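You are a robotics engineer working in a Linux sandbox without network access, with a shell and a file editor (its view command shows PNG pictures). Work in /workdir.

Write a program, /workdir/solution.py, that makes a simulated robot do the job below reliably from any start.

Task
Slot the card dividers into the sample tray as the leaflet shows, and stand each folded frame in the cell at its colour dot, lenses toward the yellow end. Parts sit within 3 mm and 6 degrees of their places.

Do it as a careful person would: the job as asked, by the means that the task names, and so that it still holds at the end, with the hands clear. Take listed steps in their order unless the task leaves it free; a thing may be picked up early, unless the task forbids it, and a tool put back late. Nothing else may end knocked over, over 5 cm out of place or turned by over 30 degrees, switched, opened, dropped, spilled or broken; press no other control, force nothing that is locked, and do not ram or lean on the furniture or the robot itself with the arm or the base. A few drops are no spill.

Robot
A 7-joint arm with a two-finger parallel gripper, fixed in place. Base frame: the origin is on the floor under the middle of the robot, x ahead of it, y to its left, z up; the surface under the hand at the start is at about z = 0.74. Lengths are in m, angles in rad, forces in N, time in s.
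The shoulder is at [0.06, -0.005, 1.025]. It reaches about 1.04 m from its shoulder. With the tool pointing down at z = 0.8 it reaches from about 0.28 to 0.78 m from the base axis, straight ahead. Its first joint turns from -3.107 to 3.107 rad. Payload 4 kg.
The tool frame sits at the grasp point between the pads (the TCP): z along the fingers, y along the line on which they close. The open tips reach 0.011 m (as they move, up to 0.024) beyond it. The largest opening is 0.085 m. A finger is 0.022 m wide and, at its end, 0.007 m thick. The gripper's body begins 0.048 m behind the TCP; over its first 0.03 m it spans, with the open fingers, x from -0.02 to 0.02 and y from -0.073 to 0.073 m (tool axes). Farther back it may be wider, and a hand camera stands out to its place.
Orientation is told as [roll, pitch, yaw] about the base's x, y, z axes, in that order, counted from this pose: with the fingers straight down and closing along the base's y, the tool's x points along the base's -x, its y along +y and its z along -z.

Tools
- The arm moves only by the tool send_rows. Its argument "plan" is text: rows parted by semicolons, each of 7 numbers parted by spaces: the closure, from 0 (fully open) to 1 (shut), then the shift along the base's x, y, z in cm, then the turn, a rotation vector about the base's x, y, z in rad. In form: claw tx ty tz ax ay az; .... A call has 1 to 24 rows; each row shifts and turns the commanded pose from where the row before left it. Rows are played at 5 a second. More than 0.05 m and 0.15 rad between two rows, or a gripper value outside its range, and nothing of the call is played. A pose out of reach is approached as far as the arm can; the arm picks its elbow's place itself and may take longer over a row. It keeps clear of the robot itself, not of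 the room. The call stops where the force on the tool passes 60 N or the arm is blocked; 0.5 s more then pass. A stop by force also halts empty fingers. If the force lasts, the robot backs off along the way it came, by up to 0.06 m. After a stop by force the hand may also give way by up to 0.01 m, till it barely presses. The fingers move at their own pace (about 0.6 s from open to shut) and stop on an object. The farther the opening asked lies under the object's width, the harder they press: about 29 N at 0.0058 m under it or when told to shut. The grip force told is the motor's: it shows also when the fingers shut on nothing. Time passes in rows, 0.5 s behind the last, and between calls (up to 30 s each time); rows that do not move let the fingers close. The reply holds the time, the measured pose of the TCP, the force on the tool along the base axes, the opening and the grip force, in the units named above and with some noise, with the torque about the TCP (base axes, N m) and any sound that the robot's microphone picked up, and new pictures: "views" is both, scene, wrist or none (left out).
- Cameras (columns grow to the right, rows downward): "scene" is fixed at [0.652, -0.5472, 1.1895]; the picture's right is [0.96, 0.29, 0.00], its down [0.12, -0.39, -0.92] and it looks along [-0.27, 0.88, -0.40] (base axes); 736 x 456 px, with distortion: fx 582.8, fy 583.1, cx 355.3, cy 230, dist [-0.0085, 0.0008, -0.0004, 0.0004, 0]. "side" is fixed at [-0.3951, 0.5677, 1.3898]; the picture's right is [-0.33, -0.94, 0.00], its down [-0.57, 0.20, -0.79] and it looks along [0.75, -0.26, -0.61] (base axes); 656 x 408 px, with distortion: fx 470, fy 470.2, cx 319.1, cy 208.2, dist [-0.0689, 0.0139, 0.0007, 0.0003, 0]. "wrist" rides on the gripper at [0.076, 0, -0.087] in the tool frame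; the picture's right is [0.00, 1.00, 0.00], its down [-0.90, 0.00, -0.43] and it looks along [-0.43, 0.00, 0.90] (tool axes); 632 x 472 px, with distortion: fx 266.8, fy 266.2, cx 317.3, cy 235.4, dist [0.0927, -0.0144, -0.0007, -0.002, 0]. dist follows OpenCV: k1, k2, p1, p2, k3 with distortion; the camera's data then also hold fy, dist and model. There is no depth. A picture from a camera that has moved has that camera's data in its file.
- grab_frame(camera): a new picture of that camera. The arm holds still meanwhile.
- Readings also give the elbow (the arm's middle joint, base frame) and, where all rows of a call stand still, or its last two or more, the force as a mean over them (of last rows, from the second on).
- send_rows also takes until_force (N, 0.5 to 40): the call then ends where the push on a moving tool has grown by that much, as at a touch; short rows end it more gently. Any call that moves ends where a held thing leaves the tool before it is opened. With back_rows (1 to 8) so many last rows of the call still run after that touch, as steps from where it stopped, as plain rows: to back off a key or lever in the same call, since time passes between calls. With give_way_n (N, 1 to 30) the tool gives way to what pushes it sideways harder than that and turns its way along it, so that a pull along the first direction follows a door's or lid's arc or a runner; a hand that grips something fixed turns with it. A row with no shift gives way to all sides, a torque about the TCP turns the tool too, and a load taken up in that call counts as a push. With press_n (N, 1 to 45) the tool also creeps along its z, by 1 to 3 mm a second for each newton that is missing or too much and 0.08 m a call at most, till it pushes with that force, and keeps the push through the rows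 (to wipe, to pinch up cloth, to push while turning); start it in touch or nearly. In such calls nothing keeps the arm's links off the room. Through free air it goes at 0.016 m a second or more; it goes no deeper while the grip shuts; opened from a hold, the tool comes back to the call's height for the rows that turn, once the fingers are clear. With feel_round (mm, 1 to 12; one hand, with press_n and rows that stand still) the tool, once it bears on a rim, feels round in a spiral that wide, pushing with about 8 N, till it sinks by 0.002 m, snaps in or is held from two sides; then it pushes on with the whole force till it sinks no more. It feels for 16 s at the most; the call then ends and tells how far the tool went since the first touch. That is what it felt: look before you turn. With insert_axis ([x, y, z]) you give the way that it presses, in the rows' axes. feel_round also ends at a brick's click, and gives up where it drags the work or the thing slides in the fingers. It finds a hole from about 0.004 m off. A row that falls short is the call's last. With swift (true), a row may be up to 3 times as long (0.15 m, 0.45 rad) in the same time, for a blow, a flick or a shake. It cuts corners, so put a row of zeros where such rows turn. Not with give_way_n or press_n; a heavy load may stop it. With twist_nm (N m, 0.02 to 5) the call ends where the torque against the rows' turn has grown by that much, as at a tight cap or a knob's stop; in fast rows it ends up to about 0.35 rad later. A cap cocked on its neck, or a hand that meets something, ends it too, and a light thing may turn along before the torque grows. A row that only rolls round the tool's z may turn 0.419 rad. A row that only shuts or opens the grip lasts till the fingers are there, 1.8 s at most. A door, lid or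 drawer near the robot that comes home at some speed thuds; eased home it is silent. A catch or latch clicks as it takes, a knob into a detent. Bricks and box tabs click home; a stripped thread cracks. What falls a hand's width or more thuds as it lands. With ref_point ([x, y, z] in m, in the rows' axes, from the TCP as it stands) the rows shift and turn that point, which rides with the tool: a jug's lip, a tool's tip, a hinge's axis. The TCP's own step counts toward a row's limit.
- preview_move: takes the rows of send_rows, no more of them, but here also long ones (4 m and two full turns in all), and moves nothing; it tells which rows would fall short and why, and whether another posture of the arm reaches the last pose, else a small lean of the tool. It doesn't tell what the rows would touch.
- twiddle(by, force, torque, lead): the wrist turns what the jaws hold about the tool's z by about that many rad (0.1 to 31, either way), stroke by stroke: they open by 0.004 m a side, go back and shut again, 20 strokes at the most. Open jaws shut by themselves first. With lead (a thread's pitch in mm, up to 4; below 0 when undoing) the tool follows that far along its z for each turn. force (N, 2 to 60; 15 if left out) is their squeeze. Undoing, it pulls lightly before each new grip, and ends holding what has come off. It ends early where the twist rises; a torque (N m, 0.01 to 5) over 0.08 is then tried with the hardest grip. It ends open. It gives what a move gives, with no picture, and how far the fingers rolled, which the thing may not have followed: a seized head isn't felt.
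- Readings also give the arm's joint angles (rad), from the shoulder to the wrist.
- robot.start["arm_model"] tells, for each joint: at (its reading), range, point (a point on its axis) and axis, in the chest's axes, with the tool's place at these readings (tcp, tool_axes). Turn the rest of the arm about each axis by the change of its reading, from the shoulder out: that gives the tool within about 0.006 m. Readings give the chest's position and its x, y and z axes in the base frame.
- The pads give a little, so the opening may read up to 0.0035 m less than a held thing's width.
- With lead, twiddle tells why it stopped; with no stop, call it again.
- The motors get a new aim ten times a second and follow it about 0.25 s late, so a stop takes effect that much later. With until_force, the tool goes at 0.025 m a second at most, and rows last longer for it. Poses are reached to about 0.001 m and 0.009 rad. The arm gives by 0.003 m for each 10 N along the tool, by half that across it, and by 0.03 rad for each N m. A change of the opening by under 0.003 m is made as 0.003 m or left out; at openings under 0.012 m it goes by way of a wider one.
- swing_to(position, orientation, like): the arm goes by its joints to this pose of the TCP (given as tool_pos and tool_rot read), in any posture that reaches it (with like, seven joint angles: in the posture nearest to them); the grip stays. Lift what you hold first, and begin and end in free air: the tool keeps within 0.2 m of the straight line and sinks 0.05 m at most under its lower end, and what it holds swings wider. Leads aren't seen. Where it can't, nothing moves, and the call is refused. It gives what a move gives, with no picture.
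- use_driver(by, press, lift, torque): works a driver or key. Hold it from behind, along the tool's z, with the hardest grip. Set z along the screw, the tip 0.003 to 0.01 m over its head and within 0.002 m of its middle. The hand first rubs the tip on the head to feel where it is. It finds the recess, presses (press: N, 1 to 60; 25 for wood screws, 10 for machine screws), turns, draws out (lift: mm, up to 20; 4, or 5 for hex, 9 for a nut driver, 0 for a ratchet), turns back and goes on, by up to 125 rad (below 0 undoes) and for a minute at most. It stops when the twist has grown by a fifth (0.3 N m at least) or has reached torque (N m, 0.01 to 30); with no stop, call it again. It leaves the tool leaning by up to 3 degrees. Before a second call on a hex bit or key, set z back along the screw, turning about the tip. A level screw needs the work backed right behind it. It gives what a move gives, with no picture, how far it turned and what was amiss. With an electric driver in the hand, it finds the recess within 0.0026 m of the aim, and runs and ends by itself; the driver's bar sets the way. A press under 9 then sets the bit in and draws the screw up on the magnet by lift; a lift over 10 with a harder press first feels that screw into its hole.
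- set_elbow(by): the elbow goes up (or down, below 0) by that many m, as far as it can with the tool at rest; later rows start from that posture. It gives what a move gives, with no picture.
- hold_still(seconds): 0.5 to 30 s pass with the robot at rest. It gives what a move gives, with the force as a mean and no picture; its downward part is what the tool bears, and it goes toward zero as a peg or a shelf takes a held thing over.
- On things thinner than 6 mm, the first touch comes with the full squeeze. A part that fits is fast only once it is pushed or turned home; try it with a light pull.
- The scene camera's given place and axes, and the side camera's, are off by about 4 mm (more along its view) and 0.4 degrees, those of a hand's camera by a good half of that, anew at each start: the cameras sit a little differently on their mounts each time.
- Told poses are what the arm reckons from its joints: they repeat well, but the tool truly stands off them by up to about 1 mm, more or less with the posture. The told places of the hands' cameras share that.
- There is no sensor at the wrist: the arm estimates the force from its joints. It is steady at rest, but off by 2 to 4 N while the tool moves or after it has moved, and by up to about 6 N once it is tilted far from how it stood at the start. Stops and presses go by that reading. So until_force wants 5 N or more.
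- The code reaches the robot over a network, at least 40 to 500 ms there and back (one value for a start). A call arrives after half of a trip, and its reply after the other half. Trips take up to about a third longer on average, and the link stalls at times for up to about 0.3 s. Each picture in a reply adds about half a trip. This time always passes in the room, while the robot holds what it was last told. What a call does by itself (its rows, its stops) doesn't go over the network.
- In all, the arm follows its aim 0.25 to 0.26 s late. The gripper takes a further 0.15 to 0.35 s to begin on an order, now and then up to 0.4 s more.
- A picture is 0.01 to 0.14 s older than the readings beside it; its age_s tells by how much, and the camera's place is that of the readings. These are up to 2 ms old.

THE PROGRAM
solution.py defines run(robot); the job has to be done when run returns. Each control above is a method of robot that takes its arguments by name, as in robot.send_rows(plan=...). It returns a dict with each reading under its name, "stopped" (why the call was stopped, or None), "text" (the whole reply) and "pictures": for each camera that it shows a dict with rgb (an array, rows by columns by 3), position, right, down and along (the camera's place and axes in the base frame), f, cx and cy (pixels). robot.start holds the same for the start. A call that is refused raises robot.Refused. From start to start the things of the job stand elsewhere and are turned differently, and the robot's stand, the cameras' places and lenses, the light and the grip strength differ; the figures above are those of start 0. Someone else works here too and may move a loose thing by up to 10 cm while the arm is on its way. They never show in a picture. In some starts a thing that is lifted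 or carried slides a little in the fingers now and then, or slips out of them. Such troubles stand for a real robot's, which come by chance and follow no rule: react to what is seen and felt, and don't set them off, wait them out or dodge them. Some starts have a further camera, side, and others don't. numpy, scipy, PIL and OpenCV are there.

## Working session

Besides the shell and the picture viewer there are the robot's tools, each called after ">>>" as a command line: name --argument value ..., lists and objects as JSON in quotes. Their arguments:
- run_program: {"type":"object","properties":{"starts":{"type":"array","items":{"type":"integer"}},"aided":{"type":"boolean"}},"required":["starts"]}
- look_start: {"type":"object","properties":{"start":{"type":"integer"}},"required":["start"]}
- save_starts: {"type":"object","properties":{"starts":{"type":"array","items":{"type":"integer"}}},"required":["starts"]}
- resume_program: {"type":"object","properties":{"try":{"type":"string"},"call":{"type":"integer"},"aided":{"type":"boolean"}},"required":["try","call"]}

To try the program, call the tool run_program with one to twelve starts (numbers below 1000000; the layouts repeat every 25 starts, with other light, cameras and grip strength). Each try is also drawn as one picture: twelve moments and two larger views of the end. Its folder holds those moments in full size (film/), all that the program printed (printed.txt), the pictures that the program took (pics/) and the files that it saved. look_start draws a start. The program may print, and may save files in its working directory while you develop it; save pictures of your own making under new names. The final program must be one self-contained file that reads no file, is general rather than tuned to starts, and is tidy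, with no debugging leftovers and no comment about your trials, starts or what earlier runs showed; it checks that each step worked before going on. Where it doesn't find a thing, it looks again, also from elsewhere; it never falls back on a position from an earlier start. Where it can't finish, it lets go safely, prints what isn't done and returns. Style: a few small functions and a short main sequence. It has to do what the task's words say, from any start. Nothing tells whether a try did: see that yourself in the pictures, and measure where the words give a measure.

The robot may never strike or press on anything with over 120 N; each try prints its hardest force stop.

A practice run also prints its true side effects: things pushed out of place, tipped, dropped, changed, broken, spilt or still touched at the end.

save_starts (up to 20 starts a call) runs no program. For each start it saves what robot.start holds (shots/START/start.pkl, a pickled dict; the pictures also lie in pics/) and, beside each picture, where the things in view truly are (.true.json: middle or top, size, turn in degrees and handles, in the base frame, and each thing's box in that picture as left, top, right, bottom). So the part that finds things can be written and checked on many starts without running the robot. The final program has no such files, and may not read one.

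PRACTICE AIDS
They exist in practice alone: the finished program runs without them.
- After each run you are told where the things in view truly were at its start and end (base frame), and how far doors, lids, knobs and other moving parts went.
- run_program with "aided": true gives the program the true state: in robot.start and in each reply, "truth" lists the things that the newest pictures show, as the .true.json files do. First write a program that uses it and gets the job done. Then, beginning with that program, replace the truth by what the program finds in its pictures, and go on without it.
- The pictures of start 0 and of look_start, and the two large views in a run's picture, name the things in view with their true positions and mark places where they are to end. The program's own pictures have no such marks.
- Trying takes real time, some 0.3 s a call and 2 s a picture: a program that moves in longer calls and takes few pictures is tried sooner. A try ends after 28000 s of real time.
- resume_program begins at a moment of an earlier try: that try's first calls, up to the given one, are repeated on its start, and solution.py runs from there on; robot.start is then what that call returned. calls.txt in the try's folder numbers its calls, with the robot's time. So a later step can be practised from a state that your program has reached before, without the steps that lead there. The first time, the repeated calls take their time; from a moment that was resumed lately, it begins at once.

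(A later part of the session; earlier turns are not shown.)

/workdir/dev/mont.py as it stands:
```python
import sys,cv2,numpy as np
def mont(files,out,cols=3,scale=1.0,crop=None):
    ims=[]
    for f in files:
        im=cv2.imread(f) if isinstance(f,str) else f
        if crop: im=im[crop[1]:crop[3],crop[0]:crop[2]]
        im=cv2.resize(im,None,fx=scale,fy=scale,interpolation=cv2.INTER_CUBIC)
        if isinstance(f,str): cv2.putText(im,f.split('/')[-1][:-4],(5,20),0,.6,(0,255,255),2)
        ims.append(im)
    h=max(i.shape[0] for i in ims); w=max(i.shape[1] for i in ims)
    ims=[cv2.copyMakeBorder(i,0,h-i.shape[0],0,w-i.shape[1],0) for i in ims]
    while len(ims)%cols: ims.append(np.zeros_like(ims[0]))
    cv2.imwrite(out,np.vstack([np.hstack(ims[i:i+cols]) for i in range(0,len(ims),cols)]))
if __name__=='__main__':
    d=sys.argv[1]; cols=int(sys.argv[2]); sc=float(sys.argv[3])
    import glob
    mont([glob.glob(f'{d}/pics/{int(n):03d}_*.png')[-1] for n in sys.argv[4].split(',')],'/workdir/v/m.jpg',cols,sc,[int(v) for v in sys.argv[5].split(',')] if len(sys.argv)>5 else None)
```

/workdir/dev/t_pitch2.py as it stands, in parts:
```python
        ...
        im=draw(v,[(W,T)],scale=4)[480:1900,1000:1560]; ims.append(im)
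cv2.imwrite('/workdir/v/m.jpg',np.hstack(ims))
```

>>> run_program --starts '[332,333,334,335,336,337,338,339,340,341]' --aided false

```text
start 332: the program ran to its end; ended at 1136 s after 720 calls; force stops 0; side effects: none; picture: runs/071_start332/film.png
truly, at the start (base frame, m): sample tray middle [0.416, 0.391, 0.75], turned -65.0 degrees; long card divider middle [0.26, 0.203, 0.758], turned -38.0 degrees; long card divider middle [0.284, 0.233, 0.758], turned -38.0 degrees; short card divider middle [0.194, 0.705, 0.758], turned 38.0 degrees; short card divider middle [0.216, 0.676, 0.758], turned 38.0 degrees; short card divider middle [0.238, 0.648, 0.758], turned 38.0 degrees; short card divider middle [0.26, 0.619, 0.758], turned 38.0 degrees; short card divider middle [0.282, 0.591, 0.758], turned 38.0 degrees; sample frame middle [0.731, 0.243, 0.761], turned -162.0 degrees; sample frame middle [0.434, 0.092, 0.761], turned -130.0 degrees; sample frame middle [0.81, 0.202, 0.761], turned -126.0 degrees; sample frame middle [0.61, 0.002, 0.761], turned -116.0 degrees; sample frame middle [0.543, 0.206, 0.761], turned 42.0 degrees; sample frame middle [0.501, 0.041, 0.761], turned -150.0 degrees; long divider holder middle [0.272, 0.218, 0.746], turned -38.0 degrees; steel test ball middle [0.106, 0.415, 0.752], turned -73.0 degrees
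truly, at the end (base frame, m): sample tray middle [0.417, 0.39, 0.75], turned -65.0 degrees; long card divider middle [0.491, 0.421, 0.758], turned -65.0 degrees; long card divider middle [0.356, 0.359, 0.758], turned -65.0 degrees; short card divider middle [0.465, 0.299, 0.758], turned 25.0 degrees; short card divider middle [0.444, 0.344, 0.758], turned 25.0 degrees; short card divider middle [0.424, 0.389, 0.758], turned 25.0 degrees; short card divider middle [0.403, 0.434, 0.758], turned 25.0 degrees; short card divider middle [0.382, 0.479, 0.758], turned 25.0 degrees; sample frame middle [0.37, 0.509, 0.765], turned -155.0 degrees; sample frame middle [0.39, 0.464, 0.765], turned -155.0 degrees; sample frame middle [0.213, 0.655, 0.769], turned -103.0 degrees; sample frame middle [0.431, 0.374, 0.765], turned -155.0 degrees; sample frame middle [0.452, 0.33, 0.765], turned -155.0 degrees; sample frame middle [0.472, 0.283, 0.765], turned -155.0 degrees; right temple middle [0.43, 0.368, 0.77], turned to 0.0 degrees (shut 0.0, open 90.0); left temple middle [0.44, 0.362, 0.77], turned to 8.0 degrees (shut 8.0, open 90.0)
truly, parts that move: left temple turns from 8 (shut) to 90 (open) degrees: 8 at the start, 8 to 8.2 on the way, 8 at the end; right temple turns from 0 (shut) to 90 (open) degrees: 0 at the start, 0 to 0.9 on the way, 0 at the end
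Not done: brown frame: it does not sit at its place.

start 333: the program ran to its end; ended at 808 s after 403 calls; force stops 0; side effects: none; picture: runs/071_start333/film.png
truly, at the start (base frame, m): sample tray middle [0.534, 0.312, 0.75], turned -44.0 degrees; long card divider middle [0.38, 0.175, 0.758], turned -41.0 degrees; long card divider middle [0.404, 0.204, 0.758], turned -41.0 degrees; short card divider middle [0.287, 0.585, 0.758], turned 38.0 degrees; short card divider middle [0.309, 0.557, 0.758], turned 38.0 degrees; short card divider middle [0.331, 0.528, 0.758], turned 38.0 degrees; short card divider middle [0.353, 0.5, 0.758], turned 38.0 degrees; short card divider middle [0.375, 0.472, 0.758], turned 38.0 degrees; sample frame middle [0.83, 0.153, 0.761], turned -145.0 degrees; sample frame middle [0.589, 0.085, 0.761], turned 48.0 degrees; sample frame middle [0.88, 0.06, 0.761], turned -12.0 degrees; sample frame middle [0.778, -0.12, 0.761], turned 38.0 degrees; sample frame middle [0.713, 0.18, 0.761], turned -111.0 degrees; sample frame middle [0.705, -0.001, 0.761], turned -179.0 degrees; steel test ball middle [0.269, 0.37, 0.752], turned -51.0 degrees; odds tin middle [0.269, 0.37, 0.749], turned -51.0 degrees
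truly, at the end (base frame, m): sample tray middle [0.535, 0.312, 0.75], turned -44.0 degrees; long card divider middle [0.593, 0.368, 0.758], turned -44.0 degrees; long card divider middle [0.49, 0.261, 0.758], turned -44.0 degrees; short card divider middle [0.471, 0.383, 0.758], turned 46.0 degrees; short card divider middle [0.506, 0.348, 0.758], turned 46.0 degrees; short card divider middle [0.542, 0.314, 0.758], turned 46.0 degrees; short card divider middle [0.577, 0.28, 0.758], turned 46.0 degrees; short card divider middle [0.613, 0.245, 0.758], turned 46.0 degrees; sample frame middle [0.447, 0.406, 0.765], turned -134.0 degrees; sample frame middle [0.484, 0.371, 0.765], turned -134.0 degrees; sample frame middle [0.518, 0.337, 0.765], turned -133.0 degrees; sample frame middle [0.555, 0.302, 0.765], turned -134.0 degrees; sample frame middle [0.59, 0.269, 0.765], turned -134.0 degrees; sample frame middle [0.626, 0.233, 0.765], turned -134.0 degrees; left temple middle [0.603, 0.26, 0.77], turned to 8.0 degrees (shut 8.0, open 90.0); right temple middle [0.591, 0.262, 0.77], turned to 0.0 degrees (shut 0.0, open 90.0)
truly, parts that move: left temple turns from 8 (shut) to 90 (open) degrees: 8 at the start, 8 to 8 on the way, 8 at the end; right temple turns from 0 (shut) to 90 (open) degrees: 0 at the start, 0 to 0.1 on the way, 0 at the end

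start 334: the program ran to its end; ended at 701 s after 361 calls; force stops 0; side effects: none; picture: runs/071_start334/film.png
truly, at the start (base frame, m): sample tray middle [0.38, 0.388, 0.75], turned -42.0 degrees; long card divider middle [0.24, 0.207, 0.758], turned -47.0 degrees; long card divider middle [0.268, 0.233, 0.758], turned -47.0 degrees; short card divider middle [0.111, 0.666, 0.758], turned 54.0 degrees; short card divider middle [0.14, 0.645, 0.758], turned 54.0 degrees; short card divider middle [0.169, 0.624, 0.758], turned 54.0 degrees; short card divider middle [0.199, 0.603, 0.758], turned 54.0 degrees; short card divider middle [0.228, 0.582, 0.758], turned 54.0 degrees; sample frame middle [0.633, 0.186, 0.761], turned 88.0 degrees; sample frame middle [0.45, 0.114, 0.761], turned -139.0 degrees; sample frame middle [0.724, 0.131, 0.761], turned -120.0 degrees; sample frame middle [0.591, -0.065, 0.761], turned 11.0 degrees; sample frame middle [0.573, 0.258, 0.761], turned -135.0 degrees; sample frame middle [0.511, 0.053, 0.761], turned 57.0 degrees; right temple middle [0.45, 0.108, 0.766], turned to 0.0 degrees (shut 0.0, open 90.0); left temple middle [0.462, 0.105, 0.766], turned to 8.0 degrees (shut 8.0, open 90.0)
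truly, at the end (base frame, m): sample tray middle [0.381, 0.388, 0.75], turned -42.0 degrees; long card divider middle [0.437, 0.445, 0.758], turned 138.0 degrees; long card divider middle [0.337, 0.335, 0.758], turned 138.0 degrees; short card divider middle [0.461, 0.324, 0.758], turned 48.0 degrees; short card divider middle [0.424, 0.357, 0.758], turned 48.0 degrees; short card divider middle [0.387, 0.391, 0.758], turned 48.0 degrees; short card divider middle [0.35, 0.424, 0.758], turned 48.0 degrees; short card divider middle [0.313, 0.457, 0.758], turned 48.0 degrees; sample frame middle [0.29, 0.478, 0.765], turned -132.0 degrees; sample frame middle [0.328, 0.445, 0.765], turned -132.0 degrees; sample frame middle [0.364, 0.412, 0.765], turned -132.0 degrees; sample frame middle [0.4, 0.378, 0.765], turned -132.0 degrees; sample frame middle [0.437, 0.345, 0.765], turned -132.0 degrees; sample frame middle [0.474, 0.312, 0.765], turned -132.0 degrees; left temple middle [0.45, 0.337, 0.77], turned to 8.0 degrees (shut 8.0, open 90.0); right temple middle [0.475, 0.306, 0.77], turned to 0.0 degrees (shut 0.0, open 90.0)
truly, parts that move: right temple turns from 0 (shut) to 90 (open) degrees: 0 at the start, 0 to 0.1 on the way, 0 at the end; left temple turns from 8 (shut) to 90 (open) degrees: 8 at the start, 8 to 8 on the way, 8 at the end

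start 335: the program ran to its end; ended at 595 s after 350 calls; force stops 0; side effects: none; picture: runs/071_start335/film.png
truly, at the start (base frame, m): sample tray middle [0.556, -0.029, 0.75], turned -88.0 degrees; long card divider middle [0.345, -0.019, 0.758], turned -103.0 degrees; long card divider middle [0.382, -0.028, 0.758], turned -103.0 degrees; short card divider middle [0.638, 0.326, 0.758], turned -19.0 degrees; short card divider middle [0.627, 0.292, 0.758], turned -19.0 degrees; short card divider middle [0.615, 0.258, 0.758], turned -19.0 degrees; short card divider middle [0.603, 0.224, 0.758], turned -19.0 degrees; short card divider middle [0.592, 0.19, 0.758], turned -19.0 degrees; sample frame middle [0.655, -0.351, 0.761], turned 174.0 degrees; sample frame middle [0.378, -0.268, 0.761], turned -151.0 degrees; sample frame middle [0.731, -0.471, 0.761], turned -119.0 degrees; sample frame middle [0.506, -0.496, 0.761], turned 76.0 degrees; sample frame middle [0.684, -0.273, 0.761], turned -164.0 degrees; sample frame middle [0.479, -0.37, 0.761], turned -163.0 degrees; steel test ball middle [0.365, 0.233, 0.752], turned -96.0 degrees; odds tin middle [0.365, 0.233, 0.749], turned -96.0 degrees
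truly, at the end (base frame, m): sample tray middle [0.555, -0.03, 0.75], turned -88.0 degrees; long card divider middle [0.487, -0.035, 0.758], turned 92.0 degrees; long card divider middle [0.636, -0.031, 0.758], turned 92.0 degrees; short card divider middle [0.559, 0.066, 0.758], turned 2.0 degrees; short card divider middle [0.56, 0.016, 0.758], turned 2.0 degrees; short card divider middle [0.562, -0.033, 0.758], turned 2.0 degrees; short card divider middle [0.563, -0.083, 0.758], turned 2.0 degrees; short card divider middle [0.564, -0.132, 0.758], turned 2.0 degrees; sample frame middle [0.559, 0.098, 0.765], turned -178.0 degrees; sample frame middle [0.561, 0.048, 0.765], turned -178.0 degrees; sample frame middle [0.562, -0.001, 0.765], turned -178.0 degrees; sample frame middle [0.563, -0.051, 0.765], turned -178.0 degrees; sample frame middle [0.563, -0.101, 0.765], turned -178.0 degrees; sample frame middle [0.565, -0.149, 0.765], turned -178.0 degrees; left temple middle [0.567, -0.115, 0.77], turned to 8.0 degrees (shut 8.0, open 90.0); right temple middle [0.56, -0.106, 0.77], turned to 0.0 degrees (shut 0.0, open 90.0)
truly, parts that move: right temple turns from 0 (shut) to 90 (open) degrees: 0 at the start, 0 to 0 on the way, 0 at the end; left temple turns from 8 (shut) to 90 (open) degrees: 8 at the start, 8 to 8 on the way, 8 at the end

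start 336: the program ran to its end; ended at 661 s after 350 calls; force stops 0; side effects: none; picture: runs/071_start336/film.png
truly, at the start (base frame, m): sample tray middle [0.444, 0.421, 0.75], turned -51.0 degrees; long card divider middle [0.301, 0.25, 0.758], turned -45.0 degrees; long card divider middle [0.328, 0.277, 0.758], turned -45.0 degrees; short card divider middle [0.158, 0.634, 0.758], turned 45.0 degrees; short card divider middle [0.184, 0.608, 0.758], turned 45.0 degrees; short card divider middle [0.209, 0.582, 0.758], turned 45.0 degrees; short card divider middle [0.234, 0.557, 0.758], turned 45.0 degrees; short card divider middle [0.26, 0.531, 0.758], turned 45.0 degrees; sample frame middle [0.704, 0.251, 0.761], turned 66.0 degrees; sample frame middle [0.52, 0.159, 0.761], turned -115.0 degrees; sample frame middle [0.899, 0.156, 0.761], turned 177.0 degrees; sample frame middle [0.691, -0.001, 0.761], turned -154.0 degrees; sample frame middle [0.613, 0.287, 0.761], turned 51.0 degrees; sample frame middle [0.622, 0.03, 0.761], turned 59.0 degrees; steel test ball middle [0.103, 0.425, 0.752], turned -44.0 degrees; odds tin middle [0.103, 0.425, 0.749], turned -44.0 degrees
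truly, at the end (base frame, m): sample tray middle [0.444, 0.42, 0.75], turned -51.0 degrees; long card divider middle [0.393, 0.376, 0.758], turned 129.0 degrees; long card divider middle [0.509, 0.468, 0.758], turned 129.0 degrees; short card divider middle [0.389, 0.5, 0.758], turned 39.0 degrees; short card divider middle [0.42, 0.46, 0.758], turned 39.0 degrees; short card divider middle [0.451, 0.422, 0.758], turned 39.0 degrees; short card divider middle [0.482, 0.383, 0.758], turned 39.0 degrees; short card divider middle [0.513, 0.344, 0.758], turned 39.0 degrees; sample frame middle [0.37, 0.525, 0.765], turned -142.0 degrees; sample frame middle [0.402, 0.486, 0.765], turned -141.0 degrees; sample frame middle [0.431, 0.446, 0.765], turned -141.0 degrees; sample frame middle [0.463, 0.408, 0.765], turned -141.0 degrees; sample frame middle [0.493, 0.37, 0.765], turned -141.0 degrees; sample frame middle [0.526, 0.331, 0.765], turned -141.0 degrees; left temple middle [0.505, 0.36, 0.77], turned to 8.0 degrees (shut 8.0, open 90.0); right temple middle [0.526, 0.324, 0.77], turned to 0.0 degrees (shut 0.0, open 90.0)
truly, parts that move: right temple turns from 0 (shut) to 90 (open) degrees: 0 at the start, 0 to 0.1 on the way, 0 at the end; left temple turns from 8 (shut) to 90 (open) degrees: 8 at the start, 8 to 8 on the way, 8 at the end

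start 337: the program ran to its end; ended at 669 s after 369 calls; force stops 0; side effects: none; picture: runs/071_start337/film.png
truly, at the start (base frame, m): sample tray middle [0.438, 0.426, 0.75], turned -44.0 degrees; long card divider middle [0.295, 0.246, 0.758], turned -45.0 degrees; long card divider middle [0.322, 0.273, 0.758], turned -45.0 degrees; short card divider middle [0.172, 0.632, 0.758], turned 43.0 degrees; short card divider middle [0.197, 0.605, 0.758], turned 43.0 degrees; short card divider middle [0.221, 0.579, 0.758], turned 43.0 degrees; short card divider middle [0.246, 0.552, 0.758], turned 43.0 degrees; short card divider middle [0.27, 0.526, 0.758], turned 43.0 degrees; sample frame middle [0.723, 0.166, 0.761], turned 41.0 degrees; sample frame middle [0.518, 0.179, 0.761], turned -148.0 degrees; sample frame middle [0.808, 0.14, 0.761], turned -148.0 degrees; sample frame middle [0.768, -0.054, 0.761], turned -133.0 degrees; sample frame middle [0.659, 0.263, 0.761], turned 17.0 degrees; sample frame middle [0.596, -0.007, 0.761], turned -38.0 degrees; right temple middle [0.518, 0.173, 0.766], turned to 0.0 degrees (shut 0.0, open 90.0); left temple middle [0.529, 0.168, 0.766], turned to 8.0 degrees (shut 8.0, open 90.0)
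truly, at the end (base frame, m): sample tray middle [0.439, 0.426, 0.75], turned -44.0 degrees; long card divider middle [0.393, 0.375, 0.758], turned 136.0 degrees; long card divider middle [0.497, 0.481, 0.758], turned 136.0 degrees; short card divider middle [0.375, 0.498, 0.758], turned 46.0 degrees; short card divider middle [0.41, 0.463, 0.758], turned 46.0 degrees; short card divider middle [0.445, 0.428, 0.758], turned 45.0 degrees; short card divider middle [0.481, 0.393, 0.758], turned 45.0 degrees; short card divider middle [0.516, 0.359, 0.758], turned 46.0 degrees; sample frame middle [0.353, 0.521, 0.765], turned -134.0 degrees; sample frame middle [0.388, 0.485, 0.765], turned -134.0 degrees; sample frame middle [0.423, 0.45, 0.765], turned -135.0 degrees; sample frame middle [0.458, 0.416, 0.765], turned -134.0 degrees; sample frame middle [0.494, 0.382, 0.765], turned -135.0 degrees; sample frame middle [0.529, 0.346, 0.765], turned -135.0 degrees; left temple middle [0.507, 0.374, 0.77], turned to 8.0 degrees (shut 8.0, open 90.0); right temple middle [0.53, 0.34, 0.77], turned to 0.0 degrees (shut 0.0, open 90.0)
truly, parts that move: right temple turns from 0 (shut) to 90 (open) degrees: 0 at the start, 0 to 0 on the way, 0 at the end; left temple turns from 8 (shut) to 90 (open) degrees: 8 at the start, 8 to 8 on the way, 8 at the end

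start 338: the program ran to its end; ended at 521 s after 317 calls; force stops 0; side effects: none; picture: runs/071_start338/film.png
truly, at the start (base frame, m): sample tray middle [0.416, 0.476, 0.75], turned -35.0 degrees; long card divider middle [0.215, 0.333, 0.758], turned -52.0 degrees; long card divider middle [0.245, 0.356, 0.758], turned -52.0 degrees; short card divider middle [0.117, 0.771, 0.758], turned 41.0 degrees; short card divider middle [0.141, 0.744, 0.758], turned 41.0 degrees; short card divider middle [0.165, 0.717, 0.758], turned 41.0 degrees; short card divider middle [0.189, 0.69, 0.758], turned 41.0 degrees; short card divider middle [0.213, 0.663, 0.758], turned 41.0 degrees; sample frame middle [0.693, 0.249, 0.761], turned 107.0 degrees; sample frame middle [0.444, 0.181, 0.761], turned -139.0 degrees; sample frame middle [0.757, 0.15, 0.761], turned -116.0 degrees; sample frame middle [0.562, 0.095, 0.761], turned -169.0 degrees; sample frame middle [0.594, 0.313, 0.761], turned 25.0 degrees; sample frame middle [0.472, 0.148, 0.761], turned -128.0 degrees; long divider holder middle [0.23, 0.345, 0.746], turned -52.0 degrees; right temple middle [0.445, 0.175, 0.766], turned to 0.0 degrees (shut 0.0, open 90.0)
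truly, at the end (base frame, m): sample tray middle [0.416, 0.476, 0.75], turned -35.0 degrees; long card divider middle [0.38, 0.418, 0.758], turned 145.0 degrees; long card divider middle [0.465, 0.54, 0.758], turned 145.0 degrees; short card divider middle [0.504, 0.422, 0.758], turned 55.0 degrees; short card divider middle [0.463, 0.451, 0.758], turned 55.0 degrees; short card divider middle [0.422, 0.479, 0.758], turned 55.0 degrees; short card divider middle [0.382, 0.507, 0.758], turned 55.0 degrees; short card divider middle [0.341, 0.535, 0.758], turned 55.0 degrees; sample frame middle [0.313, 0.555, 0.765], turned -125.0 degrees; sample frame middle [0.354, 0.527, 0.765], turned -125.0 degrees; sample frame middle [0.395, 0.498, 0.765], turned -125.0 degrees; sample frame middle [0.436, 0.469, 0.765], turned -125.0 degrees; sample frame middle [0.476, 0.441, 0.765], turned -125.0 degrees; sample frame middle [0.517, 0.412, 0.765], turned -125.0 degrees; left temple middle [0.49, 0.435, 0.77], turned to 8.0 degrees (shut 8.0, open 90.0); right temple middle [0.478, 0.434, 0.77], turned to 0.0 degrees (shut 0.0, open 90.0)
truly, parts that move: right temple turns from 0 (shut) to 90 (open) degrees: 0 at the start, 0 to 0.3 on the way, 0 at the end; left temple turns from 8 (shut) to 90 (open) degrees: 8 at the start, 8 to 8 on the way, 8 at the end

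start 339: the program ran to its end; ended at 549 s after 343 calls; force stops 0; side effects: none; picture: runs/071_start339/film.png
truly, at the start (base frame, m): sample tray middle [0.393, 0.507, 0.75], turned -58.0 degrees; long card divider middle [0.211, 0.329, 0.758], turned -44.0 degrees; long card divider middle [0.238, 0.356, 0.758], turned -44.0 degrees; short card divider middle [0.093, 0.738, 0.758], turned 36.0 degrees; short card divider middle [0.114, 0.709, 0.758], turned 36.0 degrees; short card divider middle [0.135, 0.68, 0.758], turned 36.0 degrees; short card divider middle [0.156, 0.651, 0.758], turned 36.0 degrees; short card divider middle [0.178, 0.622, 0.758], turned 36.0 degrees; sample frame middle [0.623, 0.262, 0.761], turned -131.0 degrees; sample frame middle [0.432, 0.229, 0.761], turned -146.0 degrees; sample frame middle [0.79, 0.308, 0.761], turned 127.0 degrees; sample frame middle [0.595, 0.072, 0.761], turned 19.0 degrees; sample frame middle [0.629, 0.399, 0.761], turned -102.0 degrees; sample frame middle [0.513, 0.11, 0.761], turned -151.0 degrees; steel test ball middle [0.032, 0.506, 0.752], turned -30.0 degrees; odds tin middle [0.032, 0.506, 0.749], turned -30.0 degrees
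truly, at the end (base frame, m): sample tray middle [0.393, 0.506, 0.75], turned -58.0 degrees; long card divider middle [0.464, 0.546, 0.758], turned 122.0 degrees; long card divider middle [0.337, 0.468, 0.758], turned 122.0 degrees; short card divider middle [0.349, 0.592, 0.758], turned 32.0 degrees; short card divider middle [0.374, 0.549, 0.758], turned 32.0 degrees; short card divider middle [0.4, 0.507, 0.758], turned 32.0 degrees; short card divider middle [0.426, 0.464, 0.758], turned 32.0 degrees; short card divider middle [0.452, 0.422, 0.758], turned 32.0 degrees; sample frame middle [0.333, 0.619, 0.765], turned -149.0 degrees; sample frame middle [0.359, 0.577, 0.765], turned -148.0 degrees; sample frame middle [0.384, 0.534, 0.765], turned -149.0 degrees; sample frame middle [0.409, 0.492, 0.765], turned -148.0 degrees; sample frame middle [0.436, 0.45, 0.765], turned -148.0 degrees; sample frame middle [0.462, 0.408, 0.765], turned -148.0 degrees; left temple middle [0.472, 0.397, 0.77], turned to 8.0 degrees (shut 8.0, open 90.0); right temple middle [0.461, 0.402, 0.77], turned to 0.0 degrees (shut 0.0, open 90.0)
truly, parts that move: right temple turns from 0 (shut) to 90 (open) degrees: 0 at the start, 0 to 0 on the way, 0 at the end; left temple turns from 8 (shut) to 90 (open) degrees: 8 at the start, 8 to 8 on the way, 8 at the end

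start 340: the program ran to its end; ended at 624 s after 332 calls; force stops 0; side effects: none; picture: runs/071_start340/film.png
truly, at the start (base frame, m): sample tray middle [0.459, 0.345, 0.75], turned -46.0 degrees; long card divider middle [0.269, 0.252, 0.758], turned -49.0 degrees; long card divider middle [0.298, 0.277, 0.758], turned -49.0 degrees; short card divider middle [0.223, 0.667, 0.758], turned 26.0 degrees; short card divider middle [0.239, 0.635, 0.758], turned 26.0 degrees; short card divider middle [0.255, 0.602, 0.758], turned 26.0 degrees; short card divider middle [0.27, 0.57, 0.758], turned 26.0 degrees; short card divider middle [0.286, 0.537, 0.758], turned 26.0 degrees; sample frame middle [0.621, 0.241, 0.761], turned 40.0 degrees; sample frame middle [0.517, 0.117, 0.761], turned -147.0 degrees; sample frame middle [0.808, 0.116, 0.761], turned 90.0 degrees; sample frame middle [0.667, 0.003, 0.761], turned -73.0 degrees; sample frame middle [0.688, 0.357, 0.761], turned 104.0 degrees; sample frame middle [0.576, 0.064, 0.761], turned -142.0 degrees; right temple middle [0.516, 0.111, 0.766], turned to 0.0 degrees (shut 0.0, open 90.0); left temple middle [0.527, 0.106, 0.766], turned to 8.0 degrees (shut 8.0, open 90.0)
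truly, at the end (base frame, m): sample tray middle [0.46, 0.343, 0.75], turned -46.0 degrees; long card divider middle [0.52, 0.397, 0.758], turned 134.0 degrees; long card divider middle [0.414, 0.293, 0.758], turned 134.0 degrees; short card divider middle [0.536, 0.274, 0.758], turned 44.0 degrees; short card divider middle [0.501, 0.31, 0.758], turned 44.0 degrees; short card divider middle [0.467, 0.345, 0.758], turned 44.0 degrees; short card divider middle [0.433, 0.38, 0.758], turned 44.0 degrees; short card divider middle [0.398, 0.416, 0.758], turned 44.0 degrees; sample frame middle [0.376, 0.441, 0.765], turned -136.0 degrees; sample frame middle [0.41, 0.404, 0.765], turned -136.0 degrees; sample frame middle [0.444, 0.369, 0.765], turned -135.0 degrees; sample frame middle [0.479, 0.333, 0.765], turned -135.0 degrees; sample frame middle [0.514, 0.298, 0.765], turned -136.0 degrees; sample frame middle [0.547, 0.263, 0.765], turned -135.0 degrees; left temple middle [0.526, 0.29, 0.77], turned to 8.0 degrees (shut 8.0, open 90.0); right temple middle [0.549, 0.256, 0.77], turned to 0.0 degrees (shut 0.0, open 90.0)
truly, parts that move: right temple turns from 0 (shut) to 90 (open) degrees: 0 at the start, 0 to 0.1 on the way, 0 at the end; left temple turns from 8 (shut) to 90 (open) degrees: 8 at the start, 8 to 8 on the way, 8 at the end; left temple turns from 8 (shut) to 90 (open) degrees: 8 at the start, 8 to 8 on the way, 8 at the end; left temple turns from 8 (shut) to 90 (open) degrees: 8 at the start, 8 to 8 on the way, 8 at the end

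start 341: the program ran to its end; ended at 500 s after 330 calls; force stops 0; side effects: none; picture: runs/071_start341/film.png
truly, at the start (base frame, m): sample tray middle [0.437, 0.39, 0.75], turned -54.0 degrees; long card divider middle [0.32, 0.241, 0.758], turned -45.0 degrees; long card divider middle [0.347, 0.268, 0.758], turned -45.0 degrees; short card divider middle [0.137, 0.626, 0.758], turned 72.0 degrees; short card divider middle [0.171, 0.615, 0.758], turned 72.0 degrees; short card divider middle [0.205, 0.604, 0.758], turned 72.0 degrees; short card divider middle [0.24, 0.593, 0.758], turned 72.0 degrees; short card divider middle [0.274, 0.582, 0.758], turned 72.0 degrees; sample frame middle [0.69, 0.159, 0.761], turned -146.0 degrees; sample frame middle [0.5, 0.151, 0.761], turned -128.0 degrees; sample frame middle [0.753, 0.042, 0.761], turned 177.0 degrees; sample frame middle [0.659, -0.046, 0.761], turned 99.0 degrees; sample frame middle [0.662, 0.305, 0.761], turned -155.0 degrees; sample frame middle [0.563, 0.028, 0.761], turned 76.0 degrees; steel test ball middle [0.133, 0.411, 0.752], turned -69.0 degrees; odds tin middle [0.133, 0.411, 0.749], turned -69.0 degrees
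truly, at the end (base frame, m): sample tray middle [0.438, 0.389, 0.75], turned -54.0 degrees; long card divider middle [0.505, 0.434, 0.758], turned -54.0 degrees; long card divider middle [0.384, 0.347, 0.758], turned -54.0 degrees; short card divider middle [0.387, 0.471, 0.758], turned 36.0 degrees; short card divider middle [0.416, 0.43, 0.758], turned 36.0 degrees; short card divider middle [0.444, 0.39, 0.758], turned 36.0 degrees; short card divider middle [0.473, 0.35, 0.758], turned 36.0 degrees; short card divider middle [0.502, 0.31, 0.758], turned 36.0 degrees; sample frame middle [0.369, 0.498, 0.765], turned -144.0 degrees; sample frame middle [0.398, 0.457, 0.765], turned -144.0 degrees; sample frame middle [0.426, 0.417, 0.765], turned -144.0 degrees; sample frame middle [0.455, 0.377, 0.765], turned -144.0 degrees; sample frame middle [0.484, 0.336, 0.765], turned -144.0 degrees; sample frame middle [0.513, 0.297, 0.765], turned -144.0 degrees; left temple middle [0.495, 0.326, 0.77], turned to 8.0 degrees (shut 8.0, open 90.0); right temple middle [0.513, 0.29, 0.77], turned to 0.0 degrees (shut 0.0, open 90.0)
truly, parts that move: left temple turns from 8 (shut) to 90 (open) degrees: 8 at the start, 8 to 8 on the way, 8 at the end; right temple turns from 0 (shut) to 90 (open) degrees: 0 at the start, 0 to 0 on the way, 0 at the end; right temple turns from 0 (shut) to 90 (open) degrees: 0 at the start, 0 to 0 on the way, 0 at the end; right temple turns from 0 (shut) to 90 (open) degrees: 0 at the start, 0 to 0 on the way, 0 at the end
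```

```bash
cd /workdir && cat dev/check.py && python3 dev/check.py <<'E'
333|535 312 -44|593 368 -44 490 261 -44|471 383 46 506 348 46 542 314 46 577 280 46 613 245 46|447 406 -134 484 371 -134 518 337 -133 555 302 -134 590 269 -134 626 233 -134
334|381 388 -42|437 445 138 337 335 138|461 324 48 424 357 48 387 391 48 350 424 48 313 457 48|290 478 -132 328 445 -132 364 412 -132 400 378 -132 437 345 -132 474 312 -132
335|555 -30 -88|487 -35 92 636 -31 92|559 66 2 560 16 2 562 -33 2 563 -83 2 564 -132 2|559 98 -178 561 48 -178 562 -1 -178 563 -51 -178 563 -101 -178 565 -149 -178
336|444 420 -51|393 376 129 509 468 129|389 500 39 420 460 39 451 422 39 482 383 39 513 344 39|370 525 -142 402 486 -141 431 446 -141 463 408 -141 493 370 -141 526 331 -141
337|439 426 -44|393 375 136 497 481 136|375 498 46 410 463 46 445 428 45 481 393 45 516 359 46|353 521 -134 388 485 -134 423 450 -135 458 416 -134 494 382 -135 529 346 -135
338|416 476 -35|380 418 145 465 540 145|504 422 55 463 451 55 422 479 55 382 507 55 341 535 55|313 555 -125 354 527 -125 395 498 -125 436 469 -125 476 441 -125 517 412 -125
339|393 506 -58|464 546 122 337 468 122|349 592 32 374 549 32 400 507 32 426 464 32 452 422 32|333 619 -149 359 577 -148 384 534 -149 409 492 -148 436 450 -148 462 408 -148
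340|460 343 -46|520 397 134 414 293 134|536 274 44 501 310 44 467 345 44 433 380 44 398 416 44|376 441 -136 410 404 -136 444 369 -135 479 333 -135 514 298 -136 547 263 -135
341|438 389 -54|505 434 -54 384 347 -54|387 471 36 416 430 36 444 390 36 473 350 36 502 310 36|369 498 -144 398 457 -144 426 417 -144 455 377 -144 484 336 -144 513 297 -144
E
cat dev/t_story.py; cd dev; python3 t_story.py 071; ls ../runs/071_start332/pics | wc -l
```

```text
import sys,numpy as np
# lines: start | tray x y yaw | 2 long x y yaw | 5 short | 6 frames   (mm, degrees)
for line in sys.stdin:
    if not line.strip(): continue
    n,*p=line.split('|'); tray,L,S,F=[np.array(q.split(),float).reshape(-1,3) for q in p]
    a=np.radians(tray[0,2]); R=np.array([[np.cos(a),-np.sin(a)],[np.sin(a),np.cos(a)]]); o=tray[0,:2]+R@[4,7]
    own=lambda P:(P[:,:2]-o)@R
    l=own(L); l=l[l[:,1].argsort()]-[[0,-74.3],[0,74.3]]
    s=own(S); s=s[s[:,0].argsort()]-[[(i-2)*49.7,0] for i in range(5)]
    f=own(F); f=f[f[:,0].argsort()]-[[(i-2.5)*49.7-8.5,0] for i in range(6)]
    w=lambda d,m:np.abs((d+m/2)%m-m/2).max()
    print(n,'long %.1f mm %d deg | short %.1f mm %d deg | frames %.1f mm %d deg'%(np.hypot(*l.T).max(),w(L[:,2]-tray[0,2],180),np.hypot(*s.T).max(),w(S[:,2]-tray[0,2]-90,180),np.hypot(*f.T).max(),w(F[:,2]-tray[0,2]+90,360)),'mean frame',f.mean(0).round(1))
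333 long 1.4 mm 0 deg | short 1.5 mm 0 deg | frames 1.4 mm 1 deg mean frame [ 0.4 -0.3]
334 long 2.0 mm 0 deg | short 1.8 mm 0 deg | frames 1.8 mm 0 deg mean frame [ 0.7 -1. ]
335 long 1.6 mm 0 deg | short 1.9 mm 0 deg | frames 2.2 mm 0 deg mean frame [0.8 0.3]
336 long 1.9 mm 0 deg | short 1.5 mm 0 deg | frames 2.3 mm 1 deg mean frame [0.7 0.5]
337 long 2.1 mm 0 deg | short 2.3 mm 1 deg | frames 2.1 mm 1 deg mean frame [ 0.7 -0.5]
338 long 1.0 mm 0 deg | short 1.7 mm 0 deg | frames 1.7 mm 0 deg mean frame [-0.6 -1.2]
339 long 1.5 mm 0 deg | short 1.7 mm 0 deg | frames 2.3 mm 1 deg mean frame [0.5 0.4]
340 long 1.3 mm 0 deg | short 1.5 mm 0 deg | frames 1.8 mm 1 deg mean frame [-0.3 -0. ]
341 long 2.1 mm 0 deg | short 2.5 mm 0 deg | frames 1.3 mm 0 deg mean frame [-0.3 -0. ]
# what a clean run did, from the poses of its pictures
from lib import *
for run in sorted(glob.glob('/workdir/runs/'+sys.argv[1]+'*')):
    fs=sorted(glob.glob(run+'/pics/*_wrist.json'))[1:]; z=[]
    for f in fs:
        p=json.load(open(f)); C_=np.eye(4); C_[:3,:3]=np.array([p['right'],p['down'],p['along']]).T; C_[:3,3]=p['position']
        z.append(((C_@inv(MOUNT))[2,3]-TABLE)/MM)
    z=np.array(z); n=[os.path.basename(f)[:3] for f in fs]
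    finds=[n[i] for i in range(len(z)-2) if (abs(z[i:i+3]-170)<9).all()]
    surv=[n[i] for i in range(1,len(z)) if z[i]>310 and z[i-1]<310]
    print(run[-8:],len(z),'card searches at',finds,'high looks at',surv)
start332 148 card searches at ['127', '147'] high looks at ['377']
start333 110 card searches at ['268', '270', '295', '297'] high looks at ['249', '278', '306']
start334 84 card searches at ['077'] high looks at []
start335 80 card searches at [] high looks at []
start336 85 card searches at [] high looks at ['255']
start337 79 card searches at [] high looks at []
start338 77 card searches at [] high looks at []
start339 80 card searches at [] high looks at []
start340 77 card searches at [] high looks at []
start341 77 card searches at [] high looks at []
302
```

View /workdir/runs/071_start332/film.png

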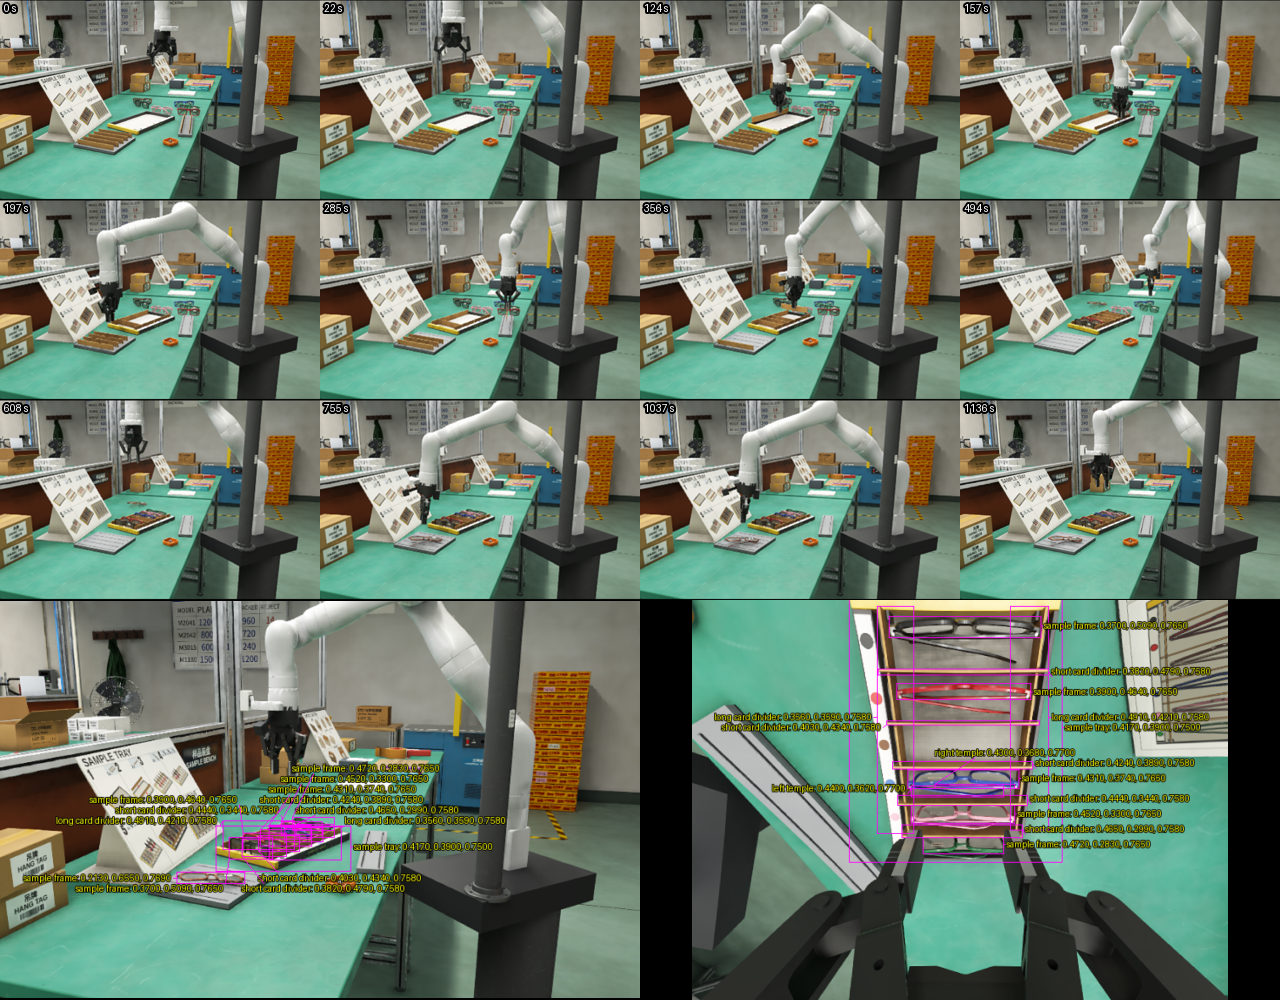

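```bash
cd /workdir/dev && cat > t_seq.py <<'E'
from lib import *
run,a,b=sys.argv[1],int(sys.argv[2]),int(sys.argv[3]); ims=[]
for f in sorted(glob.glob(f'/workdir/runs/{run}/pics/*_wrist.png')):
    n=int(os.path.basename(f)[:3])
    if a<=n<=b:
        im=cv2.resize(cv2.imread(f),(316,236)); cv2.putText(im,str(n),(5,20),0,.7,(0,255,255),2); ims.append(im)
ims=ims[:30]; ims+=[ims[0]*0]*(-len(ims)%5)
cv2.imwrite('/workdir/v/m.jpg',np.vstack([np.hstack(ims[k:k+5]) for k in range(0,len(ims),5)]))
E
ls ../runs/071_start332/pics | grep wrist.png | cut -c1-3 | tr '\n' ' '; python3 t_seq.py 071_start332 245 376
```

```text
000 007 009 011 014 016 018 021 023 026 028 031 034 038 040 046 048 060 063 066 071 074 084 088 090 096 099 111 115 117 125 127 129 132 135 144 147 149 151 155 165 174 177 184 188 190 195 197 205 209 211 217 219 226 231 233 238 240 249 251 260 263 271 273 283 285 293 296 308 311 319 321 330 332 340 343 352 354 362 364 372 374 377 379 381 383 385 388 390 392 396 404 407 414 423 425 432 440 442 450 459 461 470 472 483 485 495 505 507 516 525 527 536 547 549 558 560 570 572 582 594 596 605 616 619 629 639 641 650 652 663 665 674 686 688 692 695 703 705 712 720 722 730 739 741 749 758 760 768 
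```

View /workdir/v/m.jpg

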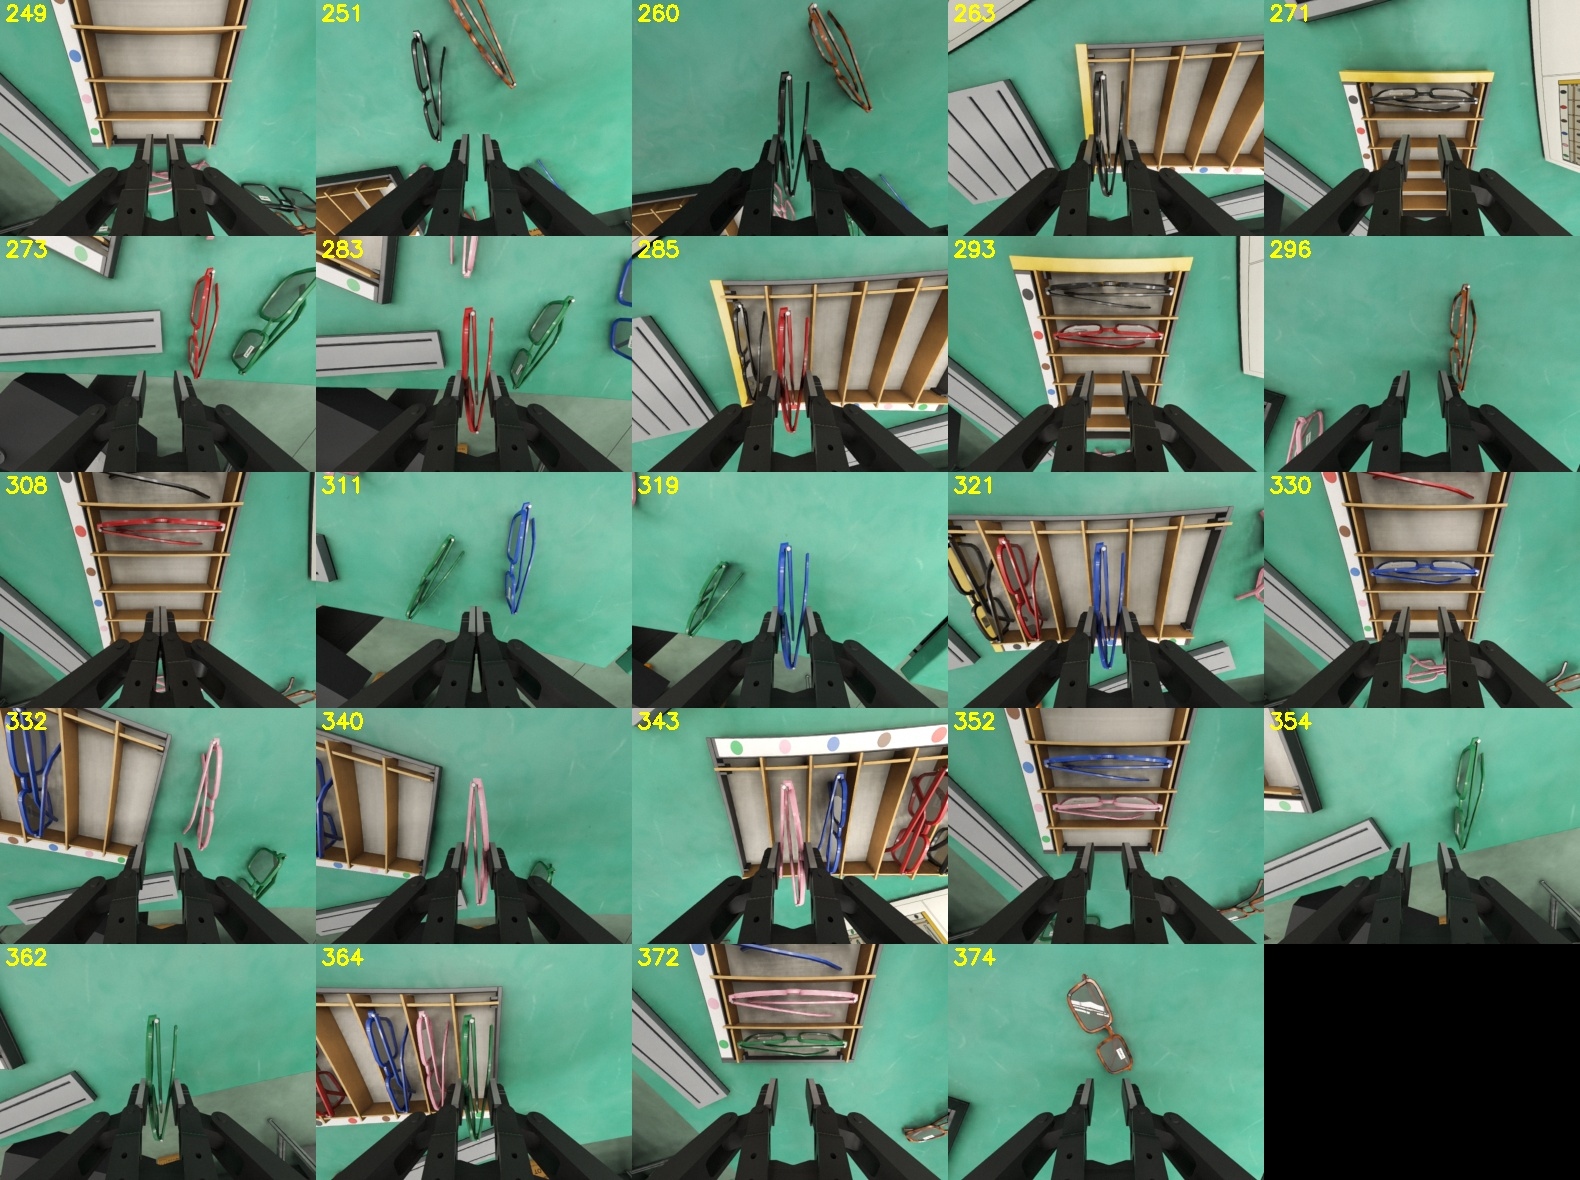

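```bash
cd /workdir/dev && python3 t_seq.py 071_start332 396 600
```

```text
(no output)
```

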